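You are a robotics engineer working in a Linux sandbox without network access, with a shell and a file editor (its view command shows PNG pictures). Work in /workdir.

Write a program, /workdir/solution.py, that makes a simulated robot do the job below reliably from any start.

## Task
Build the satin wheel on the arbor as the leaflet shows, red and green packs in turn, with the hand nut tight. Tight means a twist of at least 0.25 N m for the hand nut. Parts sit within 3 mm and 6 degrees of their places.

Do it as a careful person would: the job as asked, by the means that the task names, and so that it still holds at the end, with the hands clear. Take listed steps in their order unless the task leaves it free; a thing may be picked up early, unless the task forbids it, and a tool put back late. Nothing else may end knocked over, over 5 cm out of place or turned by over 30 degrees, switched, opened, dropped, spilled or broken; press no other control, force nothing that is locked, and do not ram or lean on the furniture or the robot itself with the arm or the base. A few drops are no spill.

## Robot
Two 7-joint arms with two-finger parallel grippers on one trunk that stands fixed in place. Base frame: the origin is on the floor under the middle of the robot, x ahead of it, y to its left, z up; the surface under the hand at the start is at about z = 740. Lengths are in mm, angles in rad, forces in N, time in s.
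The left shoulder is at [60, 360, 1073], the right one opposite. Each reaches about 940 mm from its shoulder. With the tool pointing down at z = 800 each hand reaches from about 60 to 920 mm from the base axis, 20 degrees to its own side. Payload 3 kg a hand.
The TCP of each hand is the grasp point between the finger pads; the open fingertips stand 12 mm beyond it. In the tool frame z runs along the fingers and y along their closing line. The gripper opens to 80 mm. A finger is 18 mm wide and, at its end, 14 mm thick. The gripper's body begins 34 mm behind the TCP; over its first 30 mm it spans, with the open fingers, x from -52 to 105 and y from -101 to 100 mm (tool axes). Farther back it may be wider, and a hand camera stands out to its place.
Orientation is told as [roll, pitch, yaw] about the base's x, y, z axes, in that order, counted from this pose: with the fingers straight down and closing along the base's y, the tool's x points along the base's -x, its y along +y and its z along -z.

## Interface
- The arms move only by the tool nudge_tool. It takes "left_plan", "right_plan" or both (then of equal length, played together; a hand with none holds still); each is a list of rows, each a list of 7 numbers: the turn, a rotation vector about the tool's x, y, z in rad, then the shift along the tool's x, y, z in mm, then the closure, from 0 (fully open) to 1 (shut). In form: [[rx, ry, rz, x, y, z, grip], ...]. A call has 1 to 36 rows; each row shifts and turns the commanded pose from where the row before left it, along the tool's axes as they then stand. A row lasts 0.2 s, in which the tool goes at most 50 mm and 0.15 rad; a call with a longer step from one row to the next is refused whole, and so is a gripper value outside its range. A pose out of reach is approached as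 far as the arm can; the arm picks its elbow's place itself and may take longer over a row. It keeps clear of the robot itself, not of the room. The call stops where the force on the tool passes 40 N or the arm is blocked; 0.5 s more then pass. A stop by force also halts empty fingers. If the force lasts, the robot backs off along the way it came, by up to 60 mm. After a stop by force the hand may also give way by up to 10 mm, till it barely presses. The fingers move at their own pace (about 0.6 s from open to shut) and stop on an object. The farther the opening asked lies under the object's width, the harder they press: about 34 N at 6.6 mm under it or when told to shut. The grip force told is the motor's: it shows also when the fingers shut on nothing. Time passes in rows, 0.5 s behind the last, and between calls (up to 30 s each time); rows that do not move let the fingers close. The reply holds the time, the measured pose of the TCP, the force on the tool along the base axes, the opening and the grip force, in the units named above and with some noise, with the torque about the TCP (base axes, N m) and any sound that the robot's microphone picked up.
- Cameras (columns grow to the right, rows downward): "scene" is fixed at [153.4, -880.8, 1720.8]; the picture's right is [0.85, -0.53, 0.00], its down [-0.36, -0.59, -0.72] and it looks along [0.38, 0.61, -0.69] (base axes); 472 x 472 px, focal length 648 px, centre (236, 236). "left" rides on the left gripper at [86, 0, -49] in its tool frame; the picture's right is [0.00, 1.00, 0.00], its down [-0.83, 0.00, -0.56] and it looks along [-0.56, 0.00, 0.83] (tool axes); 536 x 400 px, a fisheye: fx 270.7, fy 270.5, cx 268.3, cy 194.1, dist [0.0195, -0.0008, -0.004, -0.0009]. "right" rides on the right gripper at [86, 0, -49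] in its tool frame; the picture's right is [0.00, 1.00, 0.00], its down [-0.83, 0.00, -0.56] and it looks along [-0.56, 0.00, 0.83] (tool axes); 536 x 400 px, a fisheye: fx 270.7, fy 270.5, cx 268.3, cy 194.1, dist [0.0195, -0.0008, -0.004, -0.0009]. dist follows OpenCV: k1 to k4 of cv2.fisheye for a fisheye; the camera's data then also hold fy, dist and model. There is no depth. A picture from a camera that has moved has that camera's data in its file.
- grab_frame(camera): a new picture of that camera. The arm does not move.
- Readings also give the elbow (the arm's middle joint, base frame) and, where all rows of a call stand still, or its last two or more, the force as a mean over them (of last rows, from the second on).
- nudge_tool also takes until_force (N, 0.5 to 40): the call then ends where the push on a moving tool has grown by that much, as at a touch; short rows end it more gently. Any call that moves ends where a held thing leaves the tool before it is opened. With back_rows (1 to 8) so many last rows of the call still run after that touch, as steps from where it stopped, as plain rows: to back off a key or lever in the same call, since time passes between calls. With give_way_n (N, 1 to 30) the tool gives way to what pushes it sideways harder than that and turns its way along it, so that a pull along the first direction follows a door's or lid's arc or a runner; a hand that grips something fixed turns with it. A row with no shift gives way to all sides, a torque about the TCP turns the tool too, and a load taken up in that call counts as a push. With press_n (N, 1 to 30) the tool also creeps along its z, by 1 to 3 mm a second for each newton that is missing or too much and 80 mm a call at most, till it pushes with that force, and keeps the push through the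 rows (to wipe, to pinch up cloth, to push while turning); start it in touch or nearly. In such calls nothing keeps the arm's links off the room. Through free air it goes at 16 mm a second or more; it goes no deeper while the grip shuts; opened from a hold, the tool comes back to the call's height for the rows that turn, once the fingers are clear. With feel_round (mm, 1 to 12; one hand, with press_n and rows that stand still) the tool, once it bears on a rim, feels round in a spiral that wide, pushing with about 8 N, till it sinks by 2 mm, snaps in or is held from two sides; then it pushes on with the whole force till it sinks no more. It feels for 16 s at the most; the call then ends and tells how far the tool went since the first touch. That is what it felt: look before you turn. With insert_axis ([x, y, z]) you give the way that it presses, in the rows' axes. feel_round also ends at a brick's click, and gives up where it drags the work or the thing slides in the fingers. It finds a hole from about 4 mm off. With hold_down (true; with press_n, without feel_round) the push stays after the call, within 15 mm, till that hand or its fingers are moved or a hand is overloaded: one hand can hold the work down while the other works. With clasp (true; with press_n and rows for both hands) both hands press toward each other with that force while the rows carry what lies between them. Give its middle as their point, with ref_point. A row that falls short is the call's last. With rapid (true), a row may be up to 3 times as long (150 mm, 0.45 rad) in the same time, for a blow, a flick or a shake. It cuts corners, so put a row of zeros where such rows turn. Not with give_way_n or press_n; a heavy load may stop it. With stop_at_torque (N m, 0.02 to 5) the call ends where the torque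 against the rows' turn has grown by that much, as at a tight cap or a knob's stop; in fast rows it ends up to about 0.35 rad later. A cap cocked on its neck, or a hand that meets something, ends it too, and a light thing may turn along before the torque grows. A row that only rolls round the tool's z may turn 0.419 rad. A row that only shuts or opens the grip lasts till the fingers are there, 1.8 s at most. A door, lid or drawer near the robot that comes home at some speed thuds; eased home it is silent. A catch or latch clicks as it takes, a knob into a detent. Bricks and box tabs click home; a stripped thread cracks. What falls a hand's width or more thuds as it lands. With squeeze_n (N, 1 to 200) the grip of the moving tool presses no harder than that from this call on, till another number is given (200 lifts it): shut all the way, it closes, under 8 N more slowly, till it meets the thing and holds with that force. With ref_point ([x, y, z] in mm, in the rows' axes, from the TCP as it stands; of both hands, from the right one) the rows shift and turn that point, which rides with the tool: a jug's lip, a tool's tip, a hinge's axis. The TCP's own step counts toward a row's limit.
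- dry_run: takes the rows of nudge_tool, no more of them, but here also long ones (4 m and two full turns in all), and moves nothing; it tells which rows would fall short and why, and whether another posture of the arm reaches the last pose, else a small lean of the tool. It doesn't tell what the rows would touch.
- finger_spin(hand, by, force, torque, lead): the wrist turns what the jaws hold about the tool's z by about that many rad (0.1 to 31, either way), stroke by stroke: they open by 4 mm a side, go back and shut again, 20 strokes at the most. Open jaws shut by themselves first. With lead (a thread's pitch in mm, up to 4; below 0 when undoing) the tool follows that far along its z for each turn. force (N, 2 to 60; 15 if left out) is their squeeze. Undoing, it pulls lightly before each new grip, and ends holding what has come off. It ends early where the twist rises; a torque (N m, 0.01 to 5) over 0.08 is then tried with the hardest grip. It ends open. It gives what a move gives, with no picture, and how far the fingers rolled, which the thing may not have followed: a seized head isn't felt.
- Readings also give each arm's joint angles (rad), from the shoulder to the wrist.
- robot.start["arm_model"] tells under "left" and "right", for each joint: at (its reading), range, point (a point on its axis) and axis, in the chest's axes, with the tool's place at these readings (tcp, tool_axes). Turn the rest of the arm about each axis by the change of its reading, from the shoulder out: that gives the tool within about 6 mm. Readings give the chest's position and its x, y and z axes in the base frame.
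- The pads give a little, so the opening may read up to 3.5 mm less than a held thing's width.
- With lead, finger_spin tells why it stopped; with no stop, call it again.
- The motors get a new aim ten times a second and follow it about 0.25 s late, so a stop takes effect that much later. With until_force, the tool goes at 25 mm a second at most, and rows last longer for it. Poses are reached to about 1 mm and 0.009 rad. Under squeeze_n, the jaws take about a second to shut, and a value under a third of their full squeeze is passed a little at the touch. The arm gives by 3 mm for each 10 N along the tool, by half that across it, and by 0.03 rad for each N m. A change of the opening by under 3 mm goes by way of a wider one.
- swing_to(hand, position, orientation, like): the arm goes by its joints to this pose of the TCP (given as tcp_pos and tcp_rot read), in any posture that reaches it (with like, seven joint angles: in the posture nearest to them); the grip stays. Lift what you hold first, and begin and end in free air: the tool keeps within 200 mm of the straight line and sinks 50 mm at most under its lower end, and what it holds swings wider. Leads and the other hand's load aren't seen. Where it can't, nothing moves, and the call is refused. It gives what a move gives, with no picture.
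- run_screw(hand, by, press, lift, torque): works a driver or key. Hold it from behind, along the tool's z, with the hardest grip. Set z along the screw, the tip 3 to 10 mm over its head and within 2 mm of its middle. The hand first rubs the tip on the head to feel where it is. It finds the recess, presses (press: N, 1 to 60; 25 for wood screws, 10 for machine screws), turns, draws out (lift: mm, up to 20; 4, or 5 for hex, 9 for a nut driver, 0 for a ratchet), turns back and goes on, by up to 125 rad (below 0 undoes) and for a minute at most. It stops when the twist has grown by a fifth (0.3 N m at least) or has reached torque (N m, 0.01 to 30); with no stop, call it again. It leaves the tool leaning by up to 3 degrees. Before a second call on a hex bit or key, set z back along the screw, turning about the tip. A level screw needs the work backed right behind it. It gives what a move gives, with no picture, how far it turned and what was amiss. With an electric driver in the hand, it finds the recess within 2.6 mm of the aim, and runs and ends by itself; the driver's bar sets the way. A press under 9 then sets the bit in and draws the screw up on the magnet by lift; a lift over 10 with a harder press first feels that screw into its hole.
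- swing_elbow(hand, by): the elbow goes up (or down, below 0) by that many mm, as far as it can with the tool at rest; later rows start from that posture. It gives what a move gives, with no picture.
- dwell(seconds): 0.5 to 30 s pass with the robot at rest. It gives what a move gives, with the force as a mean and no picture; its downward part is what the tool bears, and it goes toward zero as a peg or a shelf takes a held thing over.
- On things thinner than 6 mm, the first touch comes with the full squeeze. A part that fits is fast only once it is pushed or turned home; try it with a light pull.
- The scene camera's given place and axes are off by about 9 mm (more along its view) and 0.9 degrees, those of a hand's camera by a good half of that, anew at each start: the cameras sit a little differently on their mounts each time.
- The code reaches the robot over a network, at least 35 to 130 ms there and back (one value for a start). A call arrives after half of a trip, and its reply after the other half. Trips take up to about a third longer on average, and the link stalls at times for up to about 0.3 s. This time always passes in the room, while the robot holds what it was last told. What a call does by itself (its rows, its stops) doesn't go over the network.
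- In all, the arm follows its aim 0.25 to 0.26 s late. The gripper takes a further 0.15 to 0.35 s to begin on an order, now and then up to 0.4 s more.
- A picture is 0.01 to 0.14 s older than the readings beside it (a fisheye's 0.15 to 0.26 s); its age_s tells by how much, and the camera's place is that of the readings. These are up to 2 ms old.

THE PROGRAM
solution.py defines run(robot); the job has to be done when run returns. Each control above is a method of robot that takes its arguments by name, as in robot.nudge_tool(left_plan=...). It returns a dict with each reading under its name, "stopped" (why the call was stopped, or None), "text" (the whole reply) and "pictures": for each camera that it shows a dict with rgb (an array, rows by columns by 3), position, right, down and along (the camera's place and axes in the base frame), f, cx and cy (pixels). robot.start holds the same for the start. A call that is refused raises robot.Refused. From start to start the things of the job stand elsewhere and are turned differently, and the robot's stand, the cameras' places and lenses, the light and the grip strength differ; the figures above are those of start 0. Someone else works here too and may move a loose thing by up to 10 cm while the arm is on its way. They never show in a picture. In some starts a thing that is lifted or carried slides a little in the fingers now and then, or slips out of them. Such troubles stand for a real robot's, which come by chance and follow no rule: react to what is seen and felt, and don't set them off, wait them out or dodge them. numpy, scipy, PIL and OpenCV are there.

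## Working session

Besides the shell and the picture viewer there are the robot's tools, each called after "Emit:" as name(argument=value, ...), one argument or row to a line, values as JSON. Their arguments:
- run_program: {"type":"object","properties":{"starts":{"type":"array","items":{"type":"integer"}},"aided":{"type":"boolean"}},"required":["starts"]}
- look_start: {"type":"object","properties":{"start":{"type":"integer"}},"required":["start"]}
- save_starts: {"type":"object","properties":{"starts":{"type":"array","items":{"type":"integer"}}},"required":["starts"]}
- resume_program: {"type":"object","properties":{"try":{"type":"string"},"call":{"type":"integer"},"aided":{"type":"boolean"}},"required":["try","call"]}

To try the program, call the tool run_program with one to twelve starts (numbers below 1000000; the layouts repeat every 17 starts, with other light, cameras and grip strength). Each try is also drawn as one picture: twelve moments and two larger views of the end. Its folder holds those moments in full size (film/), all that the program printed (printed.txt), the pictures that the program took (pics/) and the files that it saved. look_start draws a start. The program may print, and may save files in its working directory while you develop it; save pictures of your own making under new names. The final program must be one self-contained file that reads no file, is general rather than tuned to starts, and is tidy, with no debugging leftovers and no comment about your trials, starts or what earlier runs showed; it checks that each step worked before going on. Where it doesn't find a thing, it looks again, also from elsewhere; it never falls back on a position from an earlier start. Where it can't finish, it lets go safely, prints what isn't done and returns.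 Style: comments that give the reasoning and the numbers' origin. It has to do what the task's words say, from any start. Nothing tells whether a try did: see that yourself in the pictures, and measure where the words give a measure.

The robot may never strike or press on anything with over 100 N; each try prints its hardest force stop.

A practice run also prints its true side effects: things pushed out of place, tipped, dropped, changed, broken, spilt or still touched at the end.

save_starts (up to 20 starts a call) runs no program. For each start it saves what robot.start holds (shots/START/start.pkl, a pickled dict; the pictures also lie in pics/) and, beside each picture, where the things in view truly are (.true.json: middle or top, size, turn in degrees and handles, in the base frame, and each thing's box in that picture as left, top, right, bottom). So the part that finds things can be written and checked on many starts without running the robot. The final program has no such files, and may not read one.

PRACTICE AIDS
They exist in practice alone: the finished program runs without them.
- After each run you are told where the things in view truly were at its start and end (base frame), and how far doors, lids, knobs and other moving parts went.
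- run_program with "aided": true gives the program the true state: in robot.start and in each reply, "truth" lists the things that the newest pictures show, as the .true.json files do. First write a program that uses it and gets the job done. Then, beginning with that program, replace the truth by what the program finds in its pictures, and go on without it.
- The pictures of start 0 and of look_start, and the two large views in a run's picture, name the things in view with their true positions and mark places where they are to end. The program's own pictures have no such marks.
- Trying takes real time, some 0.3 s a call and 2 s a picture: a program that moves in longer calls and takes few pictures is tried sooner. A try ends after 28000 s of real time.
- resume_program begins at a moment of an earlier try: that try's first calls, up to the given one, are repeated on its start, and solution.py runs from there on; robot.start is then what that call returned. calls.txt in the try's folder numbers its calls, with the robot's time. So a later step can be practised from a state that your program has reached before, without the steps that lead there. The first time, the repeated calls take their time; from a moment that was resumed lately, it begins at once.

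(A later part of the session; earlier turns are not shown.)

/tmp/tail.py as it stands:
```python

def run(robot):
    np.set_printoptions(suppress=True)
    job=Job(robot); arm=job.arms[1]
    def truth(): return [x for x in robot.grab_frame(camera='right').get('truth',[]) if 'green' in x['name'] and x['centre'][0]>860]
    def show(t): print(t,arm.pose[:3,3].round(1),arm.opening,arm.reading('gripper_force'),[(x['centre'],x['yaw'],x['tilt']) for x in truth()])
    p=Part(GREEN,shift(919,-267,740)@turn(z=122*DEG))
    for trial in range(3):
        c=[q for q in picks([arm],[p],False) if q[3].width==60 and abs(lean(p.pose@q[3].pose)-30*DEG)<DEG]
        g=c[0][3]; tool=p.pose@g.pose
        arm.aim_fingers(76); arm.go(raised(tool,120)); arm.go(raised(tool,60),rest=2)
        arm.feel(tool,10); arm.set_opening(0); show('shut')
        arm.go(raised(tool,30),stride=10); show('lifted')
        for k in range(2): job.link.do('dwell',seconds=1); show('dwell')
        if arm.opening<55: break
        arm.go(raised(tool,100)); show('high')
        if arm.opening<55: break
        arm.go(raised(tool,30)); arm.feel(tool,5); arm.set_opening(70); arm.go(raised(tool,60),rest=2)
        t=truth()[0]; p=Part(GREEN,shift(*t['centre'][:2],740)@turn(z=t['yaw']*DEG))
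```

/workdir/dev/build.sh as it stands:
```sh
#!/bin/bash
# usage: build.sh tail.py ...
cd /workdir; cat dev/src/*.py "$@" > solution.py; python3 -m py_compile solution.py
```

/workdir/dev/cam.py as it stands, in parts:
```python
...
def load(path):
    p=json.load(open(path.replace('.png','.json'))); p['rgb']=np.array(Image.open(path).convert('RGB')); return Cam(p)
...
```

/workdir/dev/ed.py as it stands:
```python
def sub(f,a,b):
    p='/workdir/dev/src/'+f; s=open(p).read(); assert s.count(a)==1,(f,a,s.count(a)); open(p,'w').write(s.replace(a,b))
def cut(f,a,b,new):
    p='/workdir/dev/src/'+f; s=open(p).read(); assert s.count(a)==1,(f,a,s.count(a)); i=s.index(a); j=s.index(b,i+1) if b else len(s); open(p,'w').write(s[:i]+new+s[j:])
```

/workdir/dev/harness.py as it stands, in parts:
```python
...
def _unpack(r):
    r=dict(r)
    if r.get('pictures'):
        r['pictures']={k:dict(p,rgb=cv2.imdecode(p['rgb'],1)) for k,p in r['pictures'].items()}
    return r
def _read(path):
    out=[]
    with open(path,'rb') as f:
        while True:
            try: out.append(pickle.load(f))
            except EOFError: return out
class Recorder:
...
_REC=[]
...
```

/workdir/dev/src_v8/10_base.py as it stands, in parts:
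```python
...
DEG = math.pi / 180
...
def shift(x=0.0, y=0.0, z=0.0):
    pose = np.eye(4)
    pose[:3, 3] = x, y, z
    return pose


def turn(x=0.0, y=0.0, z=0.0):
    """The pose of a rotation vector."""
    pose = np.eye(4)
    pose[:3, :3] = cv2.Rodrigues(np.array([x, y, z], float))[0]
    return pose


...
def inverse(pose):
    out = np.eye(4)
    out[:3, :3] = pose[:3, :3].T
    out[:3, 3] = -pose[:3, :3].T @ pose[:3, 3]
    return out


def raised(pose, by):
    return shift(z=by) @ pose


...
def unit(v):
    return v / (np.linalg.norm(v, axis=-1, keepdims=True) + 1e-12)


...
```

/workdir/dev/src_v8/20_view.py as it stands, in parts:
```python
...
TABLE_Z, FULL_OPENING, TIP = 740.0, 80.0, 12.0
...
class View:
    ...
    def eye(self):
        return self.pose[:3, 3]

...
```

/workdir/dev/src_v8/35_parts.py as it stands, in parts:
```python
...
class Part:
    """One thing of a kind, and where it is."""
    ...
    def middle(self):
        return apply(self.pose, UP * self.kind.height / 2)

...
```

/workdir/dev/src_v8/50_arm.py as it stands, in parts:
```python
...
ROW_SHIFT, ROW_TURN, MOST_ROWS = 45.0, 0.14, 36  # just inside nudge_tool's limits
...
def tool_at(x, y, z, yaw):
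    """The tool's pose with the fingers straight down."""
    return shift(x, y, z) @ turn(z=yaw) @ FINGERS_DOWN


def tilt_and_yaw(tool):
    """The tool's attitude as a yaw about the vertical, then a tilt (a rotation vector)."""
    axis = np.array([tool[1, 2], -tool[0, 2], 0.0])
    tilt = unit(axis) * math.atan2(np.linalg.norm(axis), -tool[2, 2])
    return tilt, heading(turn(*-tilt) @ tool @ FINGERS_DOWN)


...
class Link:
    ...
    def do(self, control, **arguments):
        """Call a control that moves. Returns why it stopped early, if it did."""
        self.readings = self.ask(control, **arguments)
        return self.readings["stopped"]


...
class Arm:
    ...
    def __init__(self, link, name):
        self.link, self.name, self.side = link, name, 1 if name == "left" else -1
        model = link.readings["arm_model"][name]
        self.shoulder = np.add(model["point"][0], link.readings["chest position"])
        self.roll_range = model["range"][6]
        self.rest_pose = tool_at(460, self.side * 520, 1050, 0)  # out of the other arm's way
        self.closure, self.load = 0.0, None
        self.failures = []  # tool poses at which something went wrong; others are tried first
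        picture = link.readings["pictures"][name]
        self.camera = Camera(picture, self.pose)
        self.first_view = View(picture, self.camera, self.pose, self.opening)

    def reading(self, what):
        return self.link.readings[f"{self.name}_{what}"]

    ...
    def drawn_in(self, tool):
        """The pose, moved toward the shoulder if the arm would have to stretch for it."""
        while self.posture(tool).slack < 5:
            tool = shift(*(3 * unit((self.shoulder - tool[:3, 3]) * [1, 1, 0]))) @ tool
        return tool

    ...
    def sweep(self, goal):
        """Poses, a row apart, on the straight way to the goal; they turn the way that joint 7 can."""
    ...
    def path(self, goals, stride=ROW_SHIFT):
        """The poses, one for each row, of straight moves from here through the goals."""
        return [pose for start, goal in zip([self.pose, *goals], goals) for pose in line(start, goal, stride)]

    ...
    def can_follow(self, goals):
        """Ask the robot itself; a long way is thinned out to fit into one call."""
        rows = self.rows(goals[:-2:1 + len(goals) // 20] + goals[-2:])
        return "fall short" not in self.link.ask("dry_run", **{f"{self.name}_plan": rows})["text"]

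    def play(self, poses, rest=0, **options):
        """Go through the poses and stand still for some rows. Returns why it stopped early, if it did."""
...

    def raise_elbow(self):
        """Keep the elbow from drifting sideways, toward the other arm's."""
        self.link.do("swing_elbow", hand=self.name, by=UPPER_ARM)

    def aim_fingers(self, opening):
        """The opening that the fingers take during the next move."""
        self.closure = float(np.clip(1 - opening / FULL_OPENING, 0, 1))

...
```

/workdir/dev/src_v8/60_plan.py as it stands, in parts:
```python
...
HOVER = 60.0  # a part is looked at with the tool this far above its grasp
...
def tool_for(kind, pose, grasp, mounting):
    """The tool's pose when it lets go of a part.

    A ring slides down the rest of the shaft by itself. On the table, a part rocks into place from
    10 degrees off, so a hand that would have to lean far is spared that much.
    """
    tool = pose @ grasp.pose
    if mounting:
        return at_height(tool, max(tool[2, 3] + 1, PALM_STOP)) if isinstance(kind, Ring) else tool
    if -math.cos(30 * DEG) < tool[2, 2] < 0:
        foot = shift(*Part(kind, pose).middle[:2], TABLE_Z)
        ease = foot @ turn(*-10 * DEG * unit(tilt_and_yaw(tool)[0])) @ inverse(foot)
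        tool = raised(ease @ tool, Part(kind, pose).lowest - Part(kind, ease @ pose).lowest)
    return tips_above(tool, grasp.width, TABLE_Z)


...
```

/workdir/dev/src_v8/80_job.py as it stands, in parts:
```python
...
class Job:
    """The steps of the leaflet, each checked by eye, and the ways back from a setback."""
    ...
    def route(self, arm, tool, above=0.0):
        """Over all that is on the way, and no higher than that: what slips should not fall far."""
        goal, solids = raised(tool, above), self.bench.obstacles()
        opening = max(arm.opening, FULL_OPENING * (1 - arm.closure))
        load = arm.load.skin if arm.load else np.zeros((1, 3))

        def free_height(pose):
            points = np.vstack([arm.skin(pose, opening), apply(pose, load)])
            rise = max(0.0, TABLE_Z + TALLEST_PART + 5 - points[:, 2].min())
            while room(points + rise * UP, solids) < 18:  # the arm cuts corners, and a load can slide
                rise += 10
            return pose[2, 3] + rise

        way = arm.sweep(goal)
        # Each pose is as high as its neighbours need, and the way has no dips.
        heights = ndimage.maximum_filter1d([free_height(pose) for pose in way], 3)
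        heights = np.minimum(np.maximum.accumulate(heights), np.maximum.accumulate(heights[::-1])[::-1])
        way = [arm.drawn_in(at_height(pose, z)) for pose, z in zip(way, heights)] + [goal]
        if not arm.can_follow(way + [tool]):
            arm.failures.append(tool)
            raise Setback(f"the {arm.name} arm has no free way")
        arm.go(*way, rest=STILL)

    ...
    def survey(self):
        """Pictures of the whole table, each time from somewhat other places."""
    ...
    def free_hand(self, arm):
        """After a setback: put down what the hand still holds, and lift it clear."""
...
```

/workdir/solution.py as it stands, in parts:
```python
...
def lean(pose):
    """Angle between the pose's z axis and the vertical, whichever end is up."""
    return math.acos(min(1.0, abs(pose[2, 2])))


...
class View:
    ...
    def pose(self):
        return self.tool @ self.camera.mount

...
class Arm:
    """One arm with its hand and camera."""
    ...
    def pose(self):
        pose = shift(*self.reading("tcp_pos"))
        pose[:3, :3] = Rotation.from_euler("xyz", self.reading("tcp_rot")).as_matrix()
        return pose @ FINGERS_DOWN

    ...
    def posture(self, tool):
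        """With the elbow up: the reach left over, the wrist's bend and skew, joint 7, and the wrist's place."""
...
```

```bash
cd /workdir; grep -E "PLAN|TURN|SETBACK|DROP" runs/025_start67/debug.txt | tail -n +14 | head -40 | cut -c1-130
```

```text
PLAN green pack [ 550. -132.  759.] right mount [636.  64. 795.] slot 5 w 16.0 32.0 tilt 0 0
PLAN green pack [ 763. -113.  760.] right mount [704.  64. 795.] slot 3 w 16.0 32.0 tilt 0 0
PLAN green pack [ 765. -188.  759.] right mount [703.  -4. 795.] slot 1 w 16.0 32.0 tilt 0 0
DROP green pack row 20 of 28
SETBACK the green pack is not in the fingers ['_r', 'route', 'go', '_pl', 'check_grip']
PLAN green pack [637.  65. 814.] right restage [450.  90. 740.] slot None w 16.0 26.0 tilt 0 0
PLAN green pack [704.  64. 814.] left restage [540. 180. 740.] slot None w 16.0 26.0 tilt 0 0
PLAN red pack [670.  79. 814.] right restage [ 450. -300.  740.] slot None w 16.0 32.0 tilt 0 0
PLAN red pack [669. -17. 814.] left restage [450. 390. 740.] slot None w 16.0 32.0 tilt 0 0
DROP red pack row 9 of 17
SETBACK the red pack is not in the fingers ['_r', 'route', 'go', '_pl', 'check_grip']
PLAN green pack [710. -51. 759.] right restage [ 450. -420.  740.] slot None w 60.0 76.0 tilt 0 0
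PLAN red pack [ 450. -301.  759.] right mount [670.  79. 795.] slot 4 w 16.0 32.0 tilt 0 0
PLAN red pack [590. 221. 747.] left restage [450. 390. 779.] slot None w 60.0 76.0 tilt 18 72
PLAN red pack [450. 391. 759.] left mount [669. -18. 795.] slot 0 w 16.0 32.0 tilt 0 0
PLAN green pack [ 451. -419.  759.] right mount [636.  64. 795.] slot 5 w 16.0 32.0 tilt 0 0
PLAN green pack [540. 181. 759.] left mount [704.  -3. 795.] slot 1 w 16.0 32.0 tilt 0 0
PLAN green pack [449.  90. 760.] left mount [637.  -4. 795.] slot 7 w 16.0 32.0 tilt 0 0
TURN 90.0
PLAN green pack [574. -22. 759.] left mount [637.  -4. 795.] slot 3 w 16.0 32.0 tilt 24 24
PLAN flange [ 494. -163.  745.] right mount [670.  30. 835.] slot None w 58 74 tilt 0 0
PLAN brass collar [450. -30. 746.] right mount [670.  30. 845.] slot None w 32 48 tilt 0 0
DROP brass collar row 4 of 12
SETBACK the brass collar is not in the fingers ['_r', 'route', 'go', '_pl', 'check_grip']
PLAN flange [670.  30. 840.] right restage [450.   0. 740.] slot None w 58 68 tilt 0 0
PLAN green pack [706.  -1. 814.] left restage [ 450. -150.  740.] slot None w 16.0 26.0 tilt 0 0
PLAN green pack [638.  -5. 814.] left restage [450. 120. 740.] slot None w 16.0 26.0 tilt 0 0
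PLAN green pack [635.  63. 814.] right restage [510. -90. 740.] slot None w 16.0 26.0 tilt 0 0
PLAN green pack [510. -91. 759.] left restage [510. -90. 740.] slot None w 16.0 32.0 tilt 0 0
PLAN green pack [511. -90. 760.] left restage [510. -90. 740.] slot None w 16.0 32.0 tilt 0 0
PLAN green pack [510. -90. 759.] left restage [510. -90. 740.] slot None w 16.0 32.0 tilt 0 0
PLAN green pack [510. -90. 760.] left restage [510. -90. 740.] slot None w 16.0 32.0 tilt 0 0
PLAN green pack [509. -90. 759.] left restage [510. -90. 740.] slot None w 16.0 32.0 tilt 0 0
PLAN green pack [511. -91. 760.] left restage [510. -90. 740.] slot None w 16.0 32.0 tilt 0 0
PLAN green pack [511. -89. 760.] left restage [510. -90. 740.] slot None w 16.0 32.0 tilt 0 0
PLAN green pack [510. -90. 760.] left restage [510. -90. 740.] slot None w 16.0 32.0 tilt 0 0
PLAN green pack [511. -90. 760.] left restage [510. -90. 740.] slot None w 16.0 32.0 tilt 0 0
PLAN green pack [511. -89. 760.] left restage [510. -90. 740.] slot None w 16.0 32.0 tilt 0 0
PLAN green pack [511. -90. 759.] left restage [510. -90. 740.] slot None w 16.0 32.0 tilt 0 0
PLAN green pack [511. -90. 759.] left restage [510. -90. 740.] slot None w 16.0 32.0 tilt 0 0
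```

```bash
cd /workdir; cat > /tmp/j.py <<'EOF'
import pickle,sys,numpy as np
out=[]
with open(f'/workdir/runs/{sys.argv[1]}/rec.pkl','rb') as f:
    while True:
        try: out.append(pickle.load(f))
        except EOFError: break
h=sys.argv[4]
print(np.round(out[0][2]['arm_model'][h]['range'],2).tolist())
for n in range(int(sys.argv[2]),int(sys.argv[3])):
    c,k,r=out[n]
    if c in('nudge_tool','swing_elbow') and (h+'_plan' in k or k.get('hand')==h): print(n,c[:5],np.round(r[h+'_tcp_pos']).tolist(),np.round(r[h+'_tcp_rot'],2).tolist(),np.round(r[h+'_joint angles'],2).tolist(),np.round(r[h+'_elbow']).tolist())
EOF
python3 /tmp/j.py 025_start68 398 424 left; grep -n -E "PLAN|SETBACK|DROP" runs/025_start68/debug.txt | tail -8 | cut -c1-130
```

```text
[[-2.86, 2.86], [-1.73, 1.73], [-2.86, 2.86], [0.1, 3.04], [-2.86, 2.86], [-0.58, 3.12], [-3.65, 2.08]]
402 nudge [577.0, -122.0, 818.0] [0.03, 0.93, -2.28] [-1.74, -1.12, 2.48, 1.34, -0.35, 1.08, -1.09] [167.0, 58.0, 1153.0]
403 nudge [573.0, -128.0, 823.0] [0.02, 0.94, -2.3] [-1.73, -1.12, 2.48, 1.33, -0.36, 1.1, -1.1] [158.0, 60.0, 1155.0]
406 nudge [574.0, -127.0, 832.0] [-0.01, 1.08, -2.33] [-1.69, -1.19, 2.42, 1.27, -0.39, 1.19, -1.09] [152.0, 51.0, 1132.0]
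408 nudge [575.0, -126.0, 770.0] [0.01, 1.13, -2.31] [-1.73, -1.34, 2.45, 1.14, -0.39, 1.21, -1.02] [163.0, 52.0, 1085.0]
409 nudge [575.0, -126.0, 770.0] [0.01, 1.13, -2.31] [-1.73, -1.34, 2.45, 1.14, -0.39, 1.21, -1.02] [164.0, 49.0, 1086.0]
410 nudge [576.0, -127.0, 816.0] [0.01, 1.12, -2.31] [-1.69, -1.25, 2.41, 1.23, -0.4, 1.21, -1.06] [154.0, 51.0, 1116.0]
412 nudge [456.0, -6.0, 799.0] [0.0, -0.52, -0.53] [-2.0, -0.55, 2.77, 2.48, -0.07, -0.36, 0.41] [180.0, 163.0, 1299.0]
415 nudge [456.0, -1.0, 803.0] [-0.01, -0.37, -0.53] [-1.66, -0.85, 2.16, 2.1, -1.63, -0.57, 2.07] [153.0, 100.0, 1247.0]
416 nudge [456.0, -2.0, 780.0] [0.0, -0.36, -0.52] [-1.68, -0.9, 2.19, 2.09, -1.59, -0.56, 2.06] [156.0, 92.0, 1232.0]
417 nudge [456.0, -5.0, 773.0] [0.0, -0.35, -0.53] [-1.7, -0.92, 2.21, 2.06, -1.59, -0.57, 2.07] [161.0, 86.0, 1228.0]
418 nudge [456.0, -5.0, 773.0] [0.0, -0.35, -0.53] [-1.7, -0.92, 2.21, 2.06, -1.59, -0.57, 2.07] [161.0, 86.0, 1228.0]
419 nudge [456.0, -4.0, 783.0] [-0.0, -0.35, -0.53] [-1.68, -0.9, 2.19, 2.07, -1.61, -0.57, 2.08] [158.0, 91.0, 1232.0]
420 nudge [455.0, -2.0, 799.0] [0.0, -0.36, -0.54] [-1.66, -0.87, 2.15, 2.09, -1.64, -0.58, 2.09] [148.0, 93.0, 1243.0]
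421 nudge [455.0, -2.0, 799.0] [0.0, -0.36, -0.54] [-1.66, -0.87, 2.15, 2.09, -1.64, -0.58, 2.09] [150.0, 96.0, 1244.0]
422 nudge [454.0, 1.0, 817.0] [-0.01, -0.37, -0.54] [-1.65, -0.81, 2.14, 2.12, -1.66, -0.57, 2.07] [149.0, 104.0, 1257.0]
423 swing [454.0, 1.0, 817.0] [-0.01, -0.38, -0.54] [-1.65, -0.81, 2.14, 2.12, -1.66, -0.57, 2.07] [149.0, 104.0, 1257.0]
319:DROP green pack row 8 of 22
322:SETBACK the green pack is not in the fingers ['_r', 'route', 'go', '_pl', 'check_grip']
392:PLAN green pack [ 579. -121.  771.] left restage [450.   0. 740.] slot None w 16.0 32.0 tilt 53 36
399:PLAN green pack [ 579. -121.  780.] left restage [450.   0. 740.] slot None w 16.0 32.0 tilt 62 30
430:SETBACK the left arm did not arrive: out of reach ['advance', 'carry_out', 'put_down', 'let_go', 'go']
436:SETBACK the left arm has no free way ['look_again', 'survey', 'travel', '_r', 'route']
442:SETBACK the left arm has no free way ['look_again', 'survey', 'travel', '_r', 'route']
448:SETBACK the left arm has no free way ['look_again', 'survey', 'travel', '_r', 'route']
```

```bash
cd /workdir; export OMP_NUM_THREADS=1; dev/build.sh; cp solution.py /tmp/sol.py; cat > dev/t49.py <<'EOF'
import pickle,sys,glob,numpy as np
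exec(open('/tmp/sol.py').read())
D=[]
for p in sorted(glob.glob('/workdir/runs/02[1-5]*/rec.pkl'))+sorted(glob.glob('/workdir/runs/01[5-9]*/rec.pkl')):
    out=[]
    with open(p,'rb') as f:
        while True:
            try:
                c,k,r=pickle.load(f); r.pop('pictures',None); out.append((c,k,r))
            except Exception: break
    for h in('left','right'):
        a=Arm.__new__(Arm); a.name=h; a.side=1 if h=='left' else -1; m=out[0][2]['arm_model'][h]
        a.shoulder=np.add(m['point'][0],out[0][2]['chest position']); a.roll_range=m['range'][6]; a.link=type('L',(),{})()
        for n,(c,k,r) in enumerate(out):
            if c=='nudge_tool' and h+'_plan' in k:
                a.link.readings=r; q=r[h+'_joint angles']; P=a.posture(a.pose)
                D.append((p.split('/')[3],n,h,P.bend,P.skew,q[5],q[4],lean(a.pose),'out of reach' in r['text'],*a.pose[:3,3]))
pickle.dump(D,open('/tmp/D.pkl','wb'))
A=np.array([d[3:9] for d in D],float)
for lo in np.arange(-0.3,0.7,0.1):
    s=A[(A[:,0]>=lo)&(A[:,0]<lo+0.1)]
    if len(s): print(round(lo,1),len(s),'j6',np.percentile(s[:,2],[0,50,100]).round(2),'|j5|',np.percentile(abs(s[:,3]),[50,90,100]).round(2),'short',int(s[:,5].sum()))
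import collections
print(collections.Counter((d[0],d[2]) for d in D if abs(d[6])>1.0))
EOF
python3 dev/t49.py
```

```text
-0.3 1 j6 [-0.36 -0.36 -0.36] |j5| [0.07 0.07 0.07] short 0
-0.2 18 j6 [-0.58 -0.57  0.73] |j5| [1.64 1.78 1.82] short 4
-0.1 33 j6 [-0.59  0.47  0.85] |j5| [1.67 1.81 1.94] short 1
0.0 44 j6 [0.04 0.42 0.78] |j5| [1.44 1.72 1.76] short 0
0.1 121 j6 [0.13 0.36 0.95] |j5| [1.06 1.47 1.75] short 0
0.2 273 j6 [0.21 0.43 1.01] |j5| [0.91 1.34 1.63] short 0
0.3 577 j6 [0.29 0.54 1.29] |j5| [0.88 1.33 1.74] short 0
0.4 595 j6 [0.29 0.67 1.35] |j5| [0.94 1.3  1.72] short 0
0.5 750 j6 [0.43 0.72 1.41] |j5| [0.76 1.19 1.52] short 0
0.6 972 j6 [0.5  0.78 1.41] |j5| [0.7  1.14 1.72] short 0
Counter({('019_start35', 'left'): 320, ('019_start34', 'right'): 156, ('019_start36', 'right'): 149, ('017_start4', 'left'): 101, ('017_start8', 'right'): 84, ('018_start20', 'left'): 70, ('018_start20', 'right'): 62, ('019_start46', 'right'): 61, ('025_start70', 'right'): 59, ('018_start24', 'left'): 58, ('023_start56', 'left'): 55, ('017_start8', 'left'): 50, ('018_start33', 'left'): 49, ('017_start13', 'left'): 48, ('018_start28', 'right'): 47, ('019_start36', 'left'): 47, ('023_start53', 'right'): 45, ('023_start55', 'left'): 45, ('016_start7', 'left'): 43, ('024_start62', 'right'): 42, ('016_start6', 'right'): 42, ('018_start23', 'right'): 42, ('017_start14', 'left'): 41, ('025_start67', 'left'): 37, ('019_start38', 'left'): 37, ('019_start35', 'right'): 35, ('021_start40', 'left'): 33, ('025_start68', 'left'): 32, ('019_start34', 'left'): 32, ('023_start54', 'right'): 31, ('016_start9', 'right'): 26, ('017_start14', 'right'): 26, ('018_start17', 'left'): 26, ('025_start66', 'left'): 23, ('018_start17', 'right'): 22, ('018_start33', 'right'): 22, ('019_start39', 'left'):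 22, ('021_start47', 'left'): 21, ('022_start50', 'left'): 21, ('018_start23', 'left'): 19, ('018_start24', 'right'): 19, ('018_start26', 'right'): 19, ('021_start42', 'right'): 17, ('023_start53', 'left'): 16, ('023_start54', 'left'): 16, ('023_start59', 'right'): 15, ('016_start6', 'left'): 15, ('019_start38', 'right'): 15, ('025_start70', 'left'): 14, ('018_start27', 'left'): 14, ('021_start40', 'right'): 12, ('024_start62', 'left'): 12, ('017_start13', 'right'): 12, ('023_start59', 'left'): 11, ('025_start65', 'left'): 11, ('021_start45', 'right'): 10, ('025_start69', 'left'): 10, ('021_start41', 'left'): 9, ('025_start69', 'right'): 9, ('016_start0', 'right'): 9, ('023_start55', 'right'): 8, ('024_start63', 'left'): 8, ('016_start7', 'right'): 8, ('018_start28', 'left'): 8, ('025_start68', 'right'): 7, ('019_start39', 'right'): 7, ('021_start47', 'right'): 6, ('022_start48', 'right'): 6, ('022_start52', 'left'): 6, ('023_start60', 'right'): 6, ('024_start63', 'right'): 6, ('017_start4', 'right'): 6, ('019_start46', 'left'): 6, ('022_start44', 'left'): 5, ('025_start65', 'right'): 5, ('022_start48', 'left'): 4, ('022_start49', 'left'): 4, ('022_start50', 'right'): 4, ('024_start61', 'left'): 4, ('024_start64', 'right'): 4, ('018_start26', 'left'): 4, ('025_start67', 'right'): 3, ('022_start41', 'left'): 2, ('024_start64', 'left'): 2, ('021_start44', 'left'): 1, ('022_start49', 'right'): 1, ('023_start56', 'right'): 1, ('024_start61', 'right'): 1, ('025_start66', 'right'): 1})
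```

```bash
cd /workdir; cat > /tmp/e3.py <<'EOF'
exec(open('/workdir/dev/ed.py').read())
sub('60_plan.py','''    if -math.cos(30 * DEG) < tool[2, 2] < 0:
        foot = shift(*Part(kind, pose).middle[:2], TABLE_Z)
        ease = foot @ turn(*-10 * DEG * unit(tilt_and_yaw(tool)[0])) @ inverse(foot)
''','''    spared = np.clip(lean(tool) - 20 * DEG, 0, 10 * DEG)
    if spared:
        foot = shift(*Part(kind, pose).middle[:2], TABLE_Z)
        ease = foot @ turn(*-spared * unit(tilt_and_yaw(tool)[0])) @ inverse(foot)
''')
sub('50_arm.py','''        self.closure, self.load = 0.0, None
''','''        self.usual_posture = self.reading("joint angles")
        self.closure, self.load = 0.0, None
''')
sub('50_arm.py','''    def raise_elbow(self):''','''    def unwind(self):
        """Leave a posture in which the wrist is at its stops.

        A swing by the joints needs much free air, so the tool first works its way up, and upright.
        A call ends at a row that falls short, which is why that can take several.
        """
        upright = tool_at(*self.pose[:2, 3], self.rest_pose[2, 3], tilt_and_yaw(self.pose)[1])
        for _ in range(15):
            if self.pose[2, 3] < upright[2, 3] - 20:
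                self.play(self.path([self.drawn_in(upright)]))
        if self.pose[2, 3] > upright[2, 3] - 50:
            self.link.do("swing_to", hand=self.name, position=self.rest_pose[:3, 3].tolist(),
                         orientation=[0.0, 0.0, 0.0], like=list(self.usual_posture))

    def raise_elbow(self):''')
sub('80_job.py','''        load = arm.load
        if load:
            places''','''        if not arm.can_follow(arm.path([arm.drawn_in(raised(arm.pose, HOVER))])):
            arm.unwind()
        load = arm.load
        if load:
            places''')
EOF
python3 /tmp/e3.py; cat > /tmp/tail_unwind.py <<'EOF'

def run(robot):
    old=_read('/workdir/runs/025_start68/rec.pkl')
    first=_unpack(old[0][2]); R=Recorder(robot); _REC.append(R); now=R.start
    R.start=first; job=Job(R); job.link.readings=now
    for arm in job.arms: arm.aim_fingers(arm.opening)
    arm=job.arms[0]
    job.free_hand(arm); print(arm.reading('joint angles'),arm.pose[:3,3])
    job.free_hand(job.arms[1])
    job.survey(); print(arm.reading('joint angles'))
EOF
dev/build.sh dev/harness.py /tmp/tail_unwind.py; sed -n 418,424p runs/025_start68/calls.txt | cut -c1-100
```

```text
418 638.1 s nudge_tool
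419 638.9 s nudge_tool
420 639.7 s nudge_tool
421 640.5 s nudge_tool
422 641.2 s nudge_tool
423 642.1 s swing_elbow
424 643.0 s swing_elbow
```

Emit:
resume_program(
  try="025_start68",
  call=420,
  aided=true,
)

```text
start 68: the program crashed; ended at 655 s after 22 calls; force stops 0; side effects: none; picture: runs/026_start68/film.png
truly, at the start (base frame, mm): wheel flange middle [788.0, 371.0, 745.0], turned 77.0 degrees; wheel flange middle [709.0, 137.0, 745.0], turned 99.0 degrees; slotted hub middle [741.0, -214.0, 760.0], turned -109.0 degrees; red fleece pack middle [789.0, 256.0, 760.0], turned 108.0 degrees; red fleece pack middle [473.0, 138.0, 760.0], turned 17.0 degrees; red fleece pack middle [550.0, 36.0, 760.0], turned 14.0 degrees; red fleece pack middle [810.0, 12.0, 760.0], turned 94.0 degrees; green fleece pack middle [712.0, -128.0, 760.0], turned -38.0 degrees; green fleece pack middle [475.0, -254.0, 760.0], turned 98.0 degrees; green fleece pack middle [585.0, -177.0, 760.0], turned 3.0 degrees; green fleece pack middle [747.0, -351.0, 760.0], turned -125.0 degrees; brass collar middle [510.0, -103.0, 746.0], turned -57.0 degrees; hand nut middle [555.0, -255.0, 753.0], turned 89.0 degrees; pack rack middle [635.0, 290.0, 748.0], turned -90.0 degrees; pack rack middle [635.0, -330.0, 748.0], turned -90.0 degrees
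truly, at the end (base frame, mm): wheel flange middle [670.0, -20.0, 790.0], turned -18.0 degrees; wheel flange middle [709.0, 137.0, 745.0], turned 99.0 degrees; slotted hub middle [670.0, -20.0, 815.0], turned -88.0 degrees; red fleece pack middle [623.0, -21.0, 814.0], turned -178.0 degrees; red fleece pack middle [672.0, -68.0, 814.0], turned -88.0 degrees; red fleece pack middle [718.0, -18.0, 814.0], turned 2.0 degrees; red fleece pack middle [669.0, 28.0, 814.0], turned 92.0 degrees; green fleece pack middle [712.0, -128.0, 760.0], turned -38.0 degrees; green fleece pack middle [703.0, 15.0, 814.0], turned 47.0 degrees; green fleece pack middle [454.0, -3.0, 760.0], turned -30.0 degrees; green fleece pack middle [747.0, -351.0, 760.0], turned -125.0 degrees; brass collar middle [510.0, -103.0, 746.0], turned -57.0 degrees; hand nut middle [555.0, -255.0, 753.0], turned 89.0 degrees; pack rack middle [635.0, 290.0, 748.0], turned -90.0 degrees; pack rack middle [635.0, -330.0, 748.0], turned -90.0 degrees
[-1.653, -0.675, 2.119, 2.159, -1.791, -0.564, 2.082] [449.7  12.2 855.7]
Traceback (most recent call last):
  File "solution.py", line 2128, in run
    job.survey(); print(arm.reading('joint angles'))
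    ~~~~~~~~~~^^
  File "solution.py", line 1626, in survey
    self.travel(arm, tool_at(x - 30 * other, arm.side * y, SURVEY_Z, arm.side * (yaw - 20 * other) * DEG))
    ~~~~~~~~~~~^^^^^^^^^^^^^^^^^^^^^^^^^^^^^^^^^^^^^^^^^^^^^^^^^^^^^^^^^^^^^^^^^^^^^^^^^^^^^^^^^^^^^^^^^^^
  File "solution.py", line 1592, in travel
    self.route(arm, tool, above)
    ~~~~~~~~~~^^^^^^^^^^^^^^^^^^
  File "solution.py", line 1614, in route
    raise Setback(f"the {arm.name} arm has no free way")
<run_path>.Setback: the left arm has no free way
```

```bash
cd /workdir; head -22 runs/026_start68/debug.txt | sed 's/"[a-z]* joints allow a turn about the tool.s z of: \(\[[^]]*\]\)"/\1/; s/left hand out of reach, approached as far as the arm can//; s/(1 is at the shoulder)//' | cut -c1-250
```

```text
1 dry left left hand would fall short: row 1, 2 (row 1: joint 6, 7 at its end ; short by 20.0 mm and 0.0 rad; another posture of the arm reaches the last pose)
2 nudge l 640.6 6 [455.1, -1.1, 802.8] [-0.009, -0.363, -0.532] F [-0.1, -0.1, 1.0] w 22.6  [': row 1 (row 1: joint 6, 7 at its end ; short by 37.0 mm and 0.052 rad)', [6.283, 0.0]]
3 nudge l 641.3 6 [454.6, 0.5, 806.7] [-0.007, -0.363, -0.543] F [-0.5, -0.3, -0.1] w 22.6  [': row 1 (row 1: joint 6, 7 at its end ; short by 37.0 mm and 0.052 rad)', [6.283, 0.0]]
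4 nudge l 642.1 6 [454.1, 1.0, 810.1] [-0.007, -0.363, -0.541] F [0.6, -0.4, 0.3] w 22.6  [': row 1 (row 1: joint 6, 7 at its end ; short by 38.0 mm and 0.07 rad)', [6.283, 0.0]]
5 nudge l 642.9 6 [453.5, 2.5, 814.1] [-0.017, -0.367, -0.537] F [0.1, 0.3, -0.5] w 22.6  [': row 1 (row 1: joint 6, 7 at its end ; short by 35.0 mm and 0.052 rad)', [6.283, 0.0]]
6 nudge l 643.6 6 [453.7, 3.4, 817.3] [-0.017, -0.366, -0.548] F [0.0, 1.1, 0.6] w 22.6  [': row 1 (row 1: joint 6, 7 at its end ; short by 35.0 mm and 0.07 rad)', [6.283, 0.0]]
7 nudge l 644.4 6 [453.7, 3.3, 820.3] [-0.016, -0.366, -0.548] F [1.3, -0.4, -0.3] w 22.6  [': row 1 (row 1: joint 6, 7 at its end ; short by 35.0 mm and 0.07 rad)', [6.283, 0.0]]
8 nudge l 645.3 6 [452.9, 4.2, 823.1] [-0.017, -0.366, -0.546] F [0.0, -0.3, 0.9] w 22.6  [': row 1 (row 1: joint 6, 7 at its end ; short by 36.0 mm and 0.07 rad)', [6.283, 0.0]]
9 nudge l 646.0 6 [453.2, 5.4, 825.9] [-0.023, -0.368, -0.55] F [0.0, 0.0, -0.3] w 22.6  [': row 1 (row 1: joint 6, 7 at its end ; short by 32.0 mm and 0.07 rad)', [6.283, 0.0]]
10 nudge l 646.8 5 [451.9, 6.7, 828.6] [-0.024, -0.368, -0.55] F [-0.4, -0.3, 0.5] w 22.6  [': row 1 (row 1: joint 6, 7 at its end ; short by 42.0 mm and 0.07 rad)', [6.283, 0.0]]
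11 nudge l 647.6 5 [452.3, 6.8, 831.8] [-0.025, -0.367, -0.549] F [-0.1, 0.4, 0.1] w 22.6  [': row 1 (row 1: joint 6, 7 at its end ; short by 46.0 mm and 0.07 rad)', [6.283, 0.0]]
12 nudge l 648.4 5 [451.6, 8.2, 834.7] [-0.033, -0.37, -0.555] F [-1.0, -0.5, -0.1] w 22.6  [': row 1 (row 1: joint 6, 7 at its end ; short by 40.0 mm and 0.07 rad)', [6.283, 0.0]]
13 nudge l 649.1 5 [451.8, 9.1, 837.6] [-0.033, -0.368, -0.555] F [-0.5, -0.7, -1.0] w 22.6  [': row 1 (row 1: joint 6, 7 at its end ; short by 41.0 mm and 0.07 rad)', [6.283, 0.0]]
14 nudge l 649.9 5 [450.8, 9.0, 840.7] [-0.033, -0.368, -0.555] F [-0.8, 0.7, 0.1] w 22.6  [': row 1 (row 1: joint 6, 7 at its end ; short by 41.0 mm and 0.07 rad)', [6.283, 0.0]]
15 nudge l 650.7 5 [450.3, 10.3, 844.2] [-0.042, -0.372, -0.56] F [0.5, -0.3, 0.2] w 22.6  [': row 1 (row 1: joint 6, 7 at its end ; short by 40.0 mm and 0.07 rad)', [6.283, 0.0]]
16 nudge l 651.5 5 [450.4, 11.2, 846.7] [-0.042, -0.372, -0.562] F [-0.3, -0.6, 0.4] w 22.6  [': row 1 (row 1: joint 6, 7 at its end ; short by 37.0 mm and 0.07 rad)', [6.283, 0.0]]
17 nudge l 652.2 1 [450.3, 11.2, 846.5] [-0.042, -0.372, -0.56] F [0.7, -0.4, -0.3] w 22.6  [[6.283, 0.0]]
18 nudge l 653.0 2 [449.6, 12.5, 855.7] [-0.04, -0.379, -0.562] F [0.0, -0.1, -0.7] w 22.6  [': row 1 (row 1: joint 6, 7 at its end ; short by 22.0 mm and 0.017 rad)', [6.283, 0.0]]
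19 swing l 653.9 0 [449.7, 12.2, 855.7] [-0.038, -0.379, -0.562] F [0.1, -0.6, 0.0] w 22.6 {'hand': 'left', 'by': 326.6} [': row 1']
21 swing r 654.8 0 [460.7, -521.0, 1052.0] [-0.002, 0.001, 0.001] F [-0.2, -0.9, 0.7] w 80.1 {'hand': 'right', 'by': 326.6} ['right hand out of reach, approached as far as the arm can: row 1']
22 dry left left hand would fall short: row 1, 2, 3, 4, 5, 6, 7, 8 (row 1: joint 6, 7 at its end ; short by 12.0 mm and 0.017 rad; another posture of the arm reaches the last pose)
SETBACK the left arm has no free way ['<module>', 'run', 'survey', 'travel', 'route']
```

```bash
cd /workdir; cat > /tmp/e3.py <<'EOF'
exec(open('/workdir/dev/ed.py').read())
cut('50_arm.py','    def unwind(self):','    def raise_elbow(self):','''    def unwind(self):
        """Leave a posture in which the wrist is at its stops.

        A swing by the joints needs much free air. So the tool first works its way up, a row at a
        time, and turns a little about whichever axis gives the wrist room for that.
        """
        for _ in range(30):
            if self.pose[2, 3] > self.rest_pose[2, 3] - 50:
                self.link.do("swing_to", hand=self.name, position=self.rest_pose[:3, 3].tolist(),
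                             orientation=[0.0, 0.0, 0.0], like=list(self.usual_posture))
                return
            up = self.drawn_in(raised(self.pose, 20))
            ways = [up] + [up @ turn(*sign * ROW_TURN * axis) for axis in np.eye(3)[::-1] for sign in (1, -1)]
            self.play([next((way for way in ways if self.can_follow([way])), up)])

''')
EOF
python3 /tmp/e3.py; dev/build.sh dev/harness.py /tmp/tail_unwind.py
```

```text
(no output)
```

Emit:
resume_program(
  try="025_start68",
  call=420,
  aided=true,
)

```text
start 68: the program ran to its end; ended at 716 s after 84 calls; force stops 0; side effects: none; picture: runs/027_start68/film.png
truly, at the start (base frame, mm): wheel flange middle [788.0, 371.0, 745.0], turned 77.0 degrees; wheel flange middle [709.0, 137.0, 745.0], turned 99.0 degrees; slotted hub middle [741.0, -214.0, 760.0], turned -109.0 degrees; red fleece pack middle [789.0, 256.0, 760.0], turned 108.0 degrees; red fleece pack middle [473.0, 138.0, 760.0], turned 17.0 degrees; red fleece pack middle [550.0, 36.0, 760.0], turned 14.0 degrees; red fleece pack middle [810.0, 12.0, 760.0], turned 94.0 degrees; green fleece pack middle [712.0, -128.0, 760.0], turned -38.0 degrees; green fleece pack middle [475.0, -254.0, 760.0], turned 98.0 degrees; green fleece pack middle [585.0, -177.0, 760.0], turned 3.0 degrees; green fleece pack middle [747.0, -351.0, 760.0], turned -125.0 degrees; brass collar middle [510.0, -103.0, 746.0], turned -57.0 degrees; hand nut middle [555.0, -255.0, 753.0], turned 89.0 degrees; pack rack middle [635.0, 290.0, 748.0], turned -90.0 degrees; pack rack middle [635.0, -330.0, 748.0], turned -90.0 degrees
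truly, at the end (base frame, mm): wheel flange middle [670.0, -20.0, 790.0], turned -18.0 degrees; wheel flange middle [709.0, 137.0, 745.0], turned 99.0 degrees; slotted hub middle [670.0, -20.0, 815.0], turned -88.0 degrees; red fleece pack middle [623.0, -21.0, 814.0], turned -178.0 degrees; red fleece pack middle [672.0, -68.0, 814.0], turned -88.0 degrees; red fleece pack middle [718.0, -18.0, 814.0], turned 2.0 degrees; red fleece pack middle [669.0, 28.0, 814.0], turned 92.0 degrees; green fleece pack middle [712.0, -128.0, 760.0], turned -38.0 degrees; green fleece pack middle [703.0, 15.0, 814.0], turned 47.0 degrees; green fleece pack middle [454.0, -3.0, 760.0], turned -30.0 degrees; green fleece pack middle [747.0, -351.0, 760.0], turned -125.0 degrees; brass collar middle [510.0, -103.0, 746.0], turned -57.0 degrees; hand nut middle [555.0, -255.0, 753.0], turned 89.0 degrees; pack rack middle [635.0, -330.0, 748.0], turned -90.0 degrees; pack rack middle [635.0, 290.0, 748.0], turned -90.0 degrees
[-0.204, -0.333, -0.169, 2.482, -0.065, 0.988, -0.326] [ 460.1  519.7 1050.2]
[-0.552, -0.335, 0.162, 2.477, 0.066, 0.997, -0.431]
```

```bash
cd /workdir; grep -v "^[0-9]* dry" runs/027_start68/debug.txt | head -22 | sed 's/"[a-z]* joints allow a turn about the tool.s z of: \(\[[^]]*\]\)"/\1/; s/left hand out of reach, approached as far as the arm can//; s/(1 is at the shoulder)//' | cut -c1-200
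```

```text
4 nudge l 640.7 1 [456.0, -2.0, 818.4] [0.049, -0.361, -0.684] F [0.0, -0.1, 1.0] w 22.6  [[6.283, 0.0]]
6 nudge l 641.5 1 [455.8, -0.4, 837.3] [0.051, -0.361, -0.682] F [0.2, -0.1, 0.6] w 22.6  [[6.283, 0.0]]
9 nudge l 642.4 1 [455.0, -2.9, 858.1] [0.103, -0.354, -0.838] F [0.6, -0.6, 0.2] w 22.6  [[6.283, 0.0]]
12 nudge l 643.3 1 [456.0, -2.9, 877.8] [0.15, -0.335, -0.981] F [0.0, -0.3, -0.6] w 22.6  [[6.283, 0.0]]
15 nudge l 644.2 1 [457.3, -1.2, 896.9] [0.194, -0.309, -1.126] F [-0.1, 1.0, 0.7] w 22.6  [[6.109, 0.0]]
18 nudge l 645.3 1 [457.6, -1.8, 916.7] [0.24, -0.278, -1.271] F [-0.3, -0.4, -0.4] w 22.6  [[5.934, 0.0]]
21 nudge l 646.4 1 [456.4, -0.8, 936.2] [0.276, -0.244, -1.414] F [0.6, 1.8, -0.6] w 22.6  [[5.934, 0.0]]
27 nudge l 648.2 1 [456.9, -2.7, 954.1] [0.288, -0.377, -1.447] F [0.4, 0.3, 0.7] w 22.6  [[5.76, -0.524]]
29 nudge l 649.0 1 [457.4, -2.9, 974.5] [0.288, -0.375, -1.447] F [0.4, 0.1, -0.1] w 22.6  [[5.76, -0.349]]
31 nudge l 649.9 1 [456.8, -3.7, 997.4] [0.288, -0.377, -1.447] F [0.0, -0.2, 0.3] w 22.6  [[5.76, 0.0]]
34 nudge l 651.1 1 [457.3, -2.8, 1014.5] [0.344, -0.34, -1.604] F [-0.5, -0.1, 0.5] w 22.6  [[0.0, 0.0]]
35 swing l 657.6 0 [460.3, 520.4, 1050.1] [0.0, -0.004, 0.004] F [-0.4, 0.3, -0.3] w 22.6 {'hand': 'left', 'position': [460.0, 520.0, 1050.0], 'orientation': [0.0, 0.0, 0.0], 'like': [0.099, -0.319, 0
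36 swing l 658.7 0 [460.1, 519.7, 1050.2] [0.002, -0.004, 0.004] F [-0.7, -0.6, 0.3] w 22.6 {'hand': 'left', 'by': 326.6} [': row 1']
38 swing r 659.6 0 [460.6, -521.1, 1051.9] [-0.002, 0.001, 0.001] F [-0.3, 0.4, 0.1] w 80.1 {'hand': 'right', 'by': 326.6} ['right hand out of reach, approached as far as the arm can: row 1']
40 nudge l 664.3 16 [519.0, 98.1, 1010.5] [-0.002, 0.007, -0.002] F [-0.2, -0.2, 0.3] w 79.9  [[4.014, -1.396]]
41 look left
43 nudge l 667.7 13 [721.1, 40.4, 1010.9] [0.002, 0.004, -1.047] F [0.3, 0.6, 0.3] w 79.9  [[3.316, -2.793]]
44 look left
46 nudge l 671.8 17 [797.7, 219.5, 1008.1] [0.002, 0.0, 0.518] F [-0.6, 0.3, 0.0] w 79.9  [[4.712, -1.396]]
47 look left
49 nudge l 674.3 9 [760.1, 342.2, 1010.4] [-0.004, 0.005, 1.045] F [-0.9, 0.0, -0.7] w 79.9  [[5.061, -1.047]]
50 look left
```

```bash
cd /workdir; export OMP_NUM_THREADS=1; cat > /tmp/e3.py <<'EOF'
exec(open('/workdir/dev/ed.py').read())
sub('80_job.py','''        if not arm.can_follow(arm.path([arm.drawn_in(raised(arm.pose, HOVER))])):
            arm.unwind()
''','''        above = arm.drawn_in(raised(arm.pose, HOVER))
        if not (arm.can_follow(arm.path([above])) and arm.can_follow(arm.sweep(arm.rest_pose))):
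            arm.unwind()
''')
EOF
python3 /tmp/e3.py; dev/build.sh; cat dev/case.py; cat dev/mkcases.py; cat dev/show.py; cat dev/t44.py
```

```text
exec(open('/workdir/dev/logs.py').read())
def load_case(name):
    d=pickle.load(open(f'/workdir/dev/cases/{name}.pkl','rb')); cams={}
    for h,c in d['cams'].items(): cams[h]=Camera.__new__(Camera); cams[h].__dict__.update(c)
    views=[View(dict(rgb=cv2.imdecode(p,1)),cams[h],tool,o) for p,h,tool,o in d['views']]
    b=Bench(); b.arbor,b.leaflet=d['arbor'],d['leaflet']; b.racks=[shift(*t['centre'][:2],740)@turn(z=t['yaw']*DEG) for t in d['truth'] if 'rack' in t['name']]
    T=[t for t in d['truth'] if t['name'] in NAMES]; r=lambda t:np.linalg.norm(np.subtract(t['centre'][:2],b.arbor[:2,3]))
    rings=sorted([t for t in T if r(t)<2.5 and not 3<t['tilt']<177],key=lambda t:t['centre'][2]); b.rings=[tpart(t) for t in rings]; b.hub=next((p for p in b.rings if p.kind is HUB),None)
    packs=[t for t in T if 'pack' in t['name'] and abs(r(t)-48)<2.5 and abs(t['centre'][2]-814.5)<2 and not 5<t['tilt']<175]
    az=lambda t:math.atan2(t['centre'][1]-b.arbor[1,3],t['centre'][0]-b.arbor[0,3])
    if packs:
        if b.hub is None: b.hub=Part(HUB,None); b.rings.insert(1,b.hub)
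        b.hub.pose=shift(*b.arbor[:2,3],795)@turn(z=az(next((t for t in packs if 'red' in t['name']))))
    for t in packs: b.packs[round((az(t)-heading(b.hub.pose))/Hub.period)%8]=NAMES[t['name']]
    loose=[t for t in T if t not in rings and t not in packs and t['centre'][2]>700]
    if name.startswith('016'): loose=[t for t in loose if abs(t['centre'][1]-b.arbor[1,3])<200]
    return views,b,loose
def judge(parts,T):
    out=[]; used=set()
    for t in T:
        k=NAMES[t['name']]; c=[p for p in parts if p.kind is k]; p=min(c,key=lambda p:np.linalg.norm(p.middle-t['centre'])) if c else None
        what=f"{k.name[:5]}{np.array(t['centre'],int).tolist()} tilt {t['tilt']}"
        if p is None or np.linalg.norm(p.middle-t['centre'])>25: out.append('MISSING '+what); continue
        used.add(id(p)); e=p.middle-t['centre']; dt=lean(p.pose)/DEG-min(t['tilt'],180-t['tilt']); dy=wrap(heading(p.pose)/DEG-t['yaw'],k.period/DEG) if k.period and t['tilt']<5 else 0
        if abs(e).max()>2.5 or abs(dt)>6 or abs(dy)>6: out.append(f'OFF {what} {e.round(1)} dt {dt:.0f} dy {dy:.0f}')
    return out+[f'EXTRA {p.kind.name[:5]}{p.middle.round()}' for p in parts if id(p) not in used]
def missing(b,wanted):
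    return list((collections.Counter(wanted)-collections.Counter(p.kind for p in b.loose)).elements())
def run_case(name):
    views,b,T=load_case(name); t0=time.process_time(); wanted=[NAMES[t['name']] for t in T]
    b.loose=find_parts(views,b,wanted); n=len(b.loose); b.loose+=find_strays(views,b,missing(b,wanted)) if n<len(wanted) else []
    return name,time.process_time()-t0,judge(b.loose,T)+[f'stray {p.kind.name[:5]}' for p in b.loose[n:]]
if __name__=='__main__':
    import multiprocessing,os
    cv2.setNumThreads(1)
    names=sorted({os.path.basename(f)[:-4] for a in sys.argv[1:] for f in glob.glob(f'/workdir/dev/cases/{a}.pkl')}); times=[]
    with multiprocessing.Pool(2) as pool:
        for name,t,out in pool.imap(run_case,names):
            times.append(t)
            if out: print(name,f'{t:.0f}s',*out,sep=' | ',flush=True)
    print(len(names),'cases; seconds',np.percentile(times,[50,90,100]).round())
exec(open('/workdir/dev/logs.py').read())
import os
for run in sys.argv[1:]:
    V,arms,arbor,_=cal_views('runs/'+run); looks=[]; groups=[]
    leaflet=find_leaflet(V[:26])
    for l in open(f'runs/{run}/debug.txt'):
        w=l.split()
        if len(w)>1 and w[1]=='look': looks.append(int(w[0]))
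        if l.startswith('SETBACK'): looks=[]
        if l.startswith('STOCK'): groups.append(looks[-19:] if groups else [0]+looks); looks=[]
    for i,g in enumerate(groups):
        vs=[v for v in V if v.n in g]; T=[]
        for v in vs[::-1]:
            for t in v.truth or []:
                if not any(u['name']==t['name'] and np.linalg.norm(np.subtract(u['centre'],t['centre']))<6 for u in T): T.append(t)
        pickle.dump(dict(views=[(cv2.imencode('.png',v.rgb.astype(np.uint8))[1],v.hand,v.tool,v.opening) for v in vs],cams={h:a.camera.__dict__ for h,a in arms.items()},arbor=arbor,leaflet=leaflet,truth=T),open(f'dev/cases/{run}_{i}.pkl','wb'))
    print(run,len(groups),flush=True)
__name__='x'; exec(open('/workdir/dev/case.py').read())
ims=[]
for a in sys.argv[1:]:
    name,x,y,z,colour=a.split(','); pos=np.array([x,y,z],float); views,b,T=load_case(name); vs=best_views(views,pos,4)
    for v in vs:
        c=v.project(pos); h=int(min(150,270*55/np.linalg.norm(v.eye-pos))); x0,y0=int(np.clip(c[0]-h,0,536-2*h)),int(np.clip(c[1]-h,0,400-2*h))
        tall=[s.skin(20) for s in b.blockers() if s.middle[2]>748]; L=v.likeness(colour)*255
        for im in (v.rgb*1.3,np.dstack([L,L,np.maximum(L,160*(1-v.without(tall).mask))])): ims.append(cv2.resize(im[y0:y0+2*h,x0:x0+2*h],(220,220),interpolation=cv2.INTER_CUBIC))
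    while len(ims)%8: ims.append(np.zeros((220,220,3)))
save('/tmp/c.png',grid(ims,8))
__name__='x'; exec(open('/workdir/dev/case.py').read())
_pd=pin_down
def pin_down(p,v,b):
    a=p.pose; s,q=_pd(p,v,b); print('  ',p.kind.name,'guess',Part(p.kind,a).middle.round(),a[:3,2].round(2),'->',round(s,2),q.middle.round(1),q.pose[:3,2].round(2)); return s,q
for name in sys.argv[1:]:
    views,b,T=load_case(name); wanted=[NAMES[t['name']] for t in T]
    pd=pin_down; pin_down=_pd; b.loose=find_parts(views,b,[k for k in wanted if k is not HUB]); pin_down=pd
    print(name); t0=time.time(); b.loose+=find_strays(views,b,missing(b,wanted)); print(judge(b.loose,T),round(time.time()-t0))
```

```bash
cd /workdir; export OMP_NUM_THREADS=1; (python3 dev/mkcases.py 025_start65 025_start67 025_start68 & python3 dev/mkcases.py 025_start66 025_start69 025_start70; wait); python3 dev/case.py '025*' '023*' '022_start41*'
```

```text
025_start65 7
025_start66 12
025_start67 5
025_start69 8
025_start68 3
025_start70 7
022_start41_2 | 13s | MISSING hub[835, 267, 769] tilt 90
022_start41_5 | 12s | stray hub
023_start54_4 | 11s | stray green
023_start54_5 | 8s | stray green
023_start54_6 | 8s | stray flang
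023_start56_4 | 6s | stray hand 
023_start59_4 | 5s | stray brass
025_start65_1 | 6s | stray green
025_start65_4 | 4s | MISSING brass[687, 54, 846] tilt 25
025_start65_5 | 4s | MISSING brass[687, 54, 846] tilt 25
025_start65_6 | 3s | MISSING brass[687, 54, 846] tilt 25
025_start66_10 | 5s | MISSING hand [634, -16, 847] tilt 179
025_start66_11 | 5s | MISSING hand [634, -16, 847] tilt 179
025_start66_9 | 4s | MISSING hand [634, -16, 847] tilt 179
025_start68_1 | 8s | stray green
025_start69_3 | 7s | stray flang
025_start69_4 | 9s | stray flang
025_start70_3 | 7s | MISSING flang[719, -22, 854] tilt 24
83 cases; seconds [ 5.  8. 13.]
```

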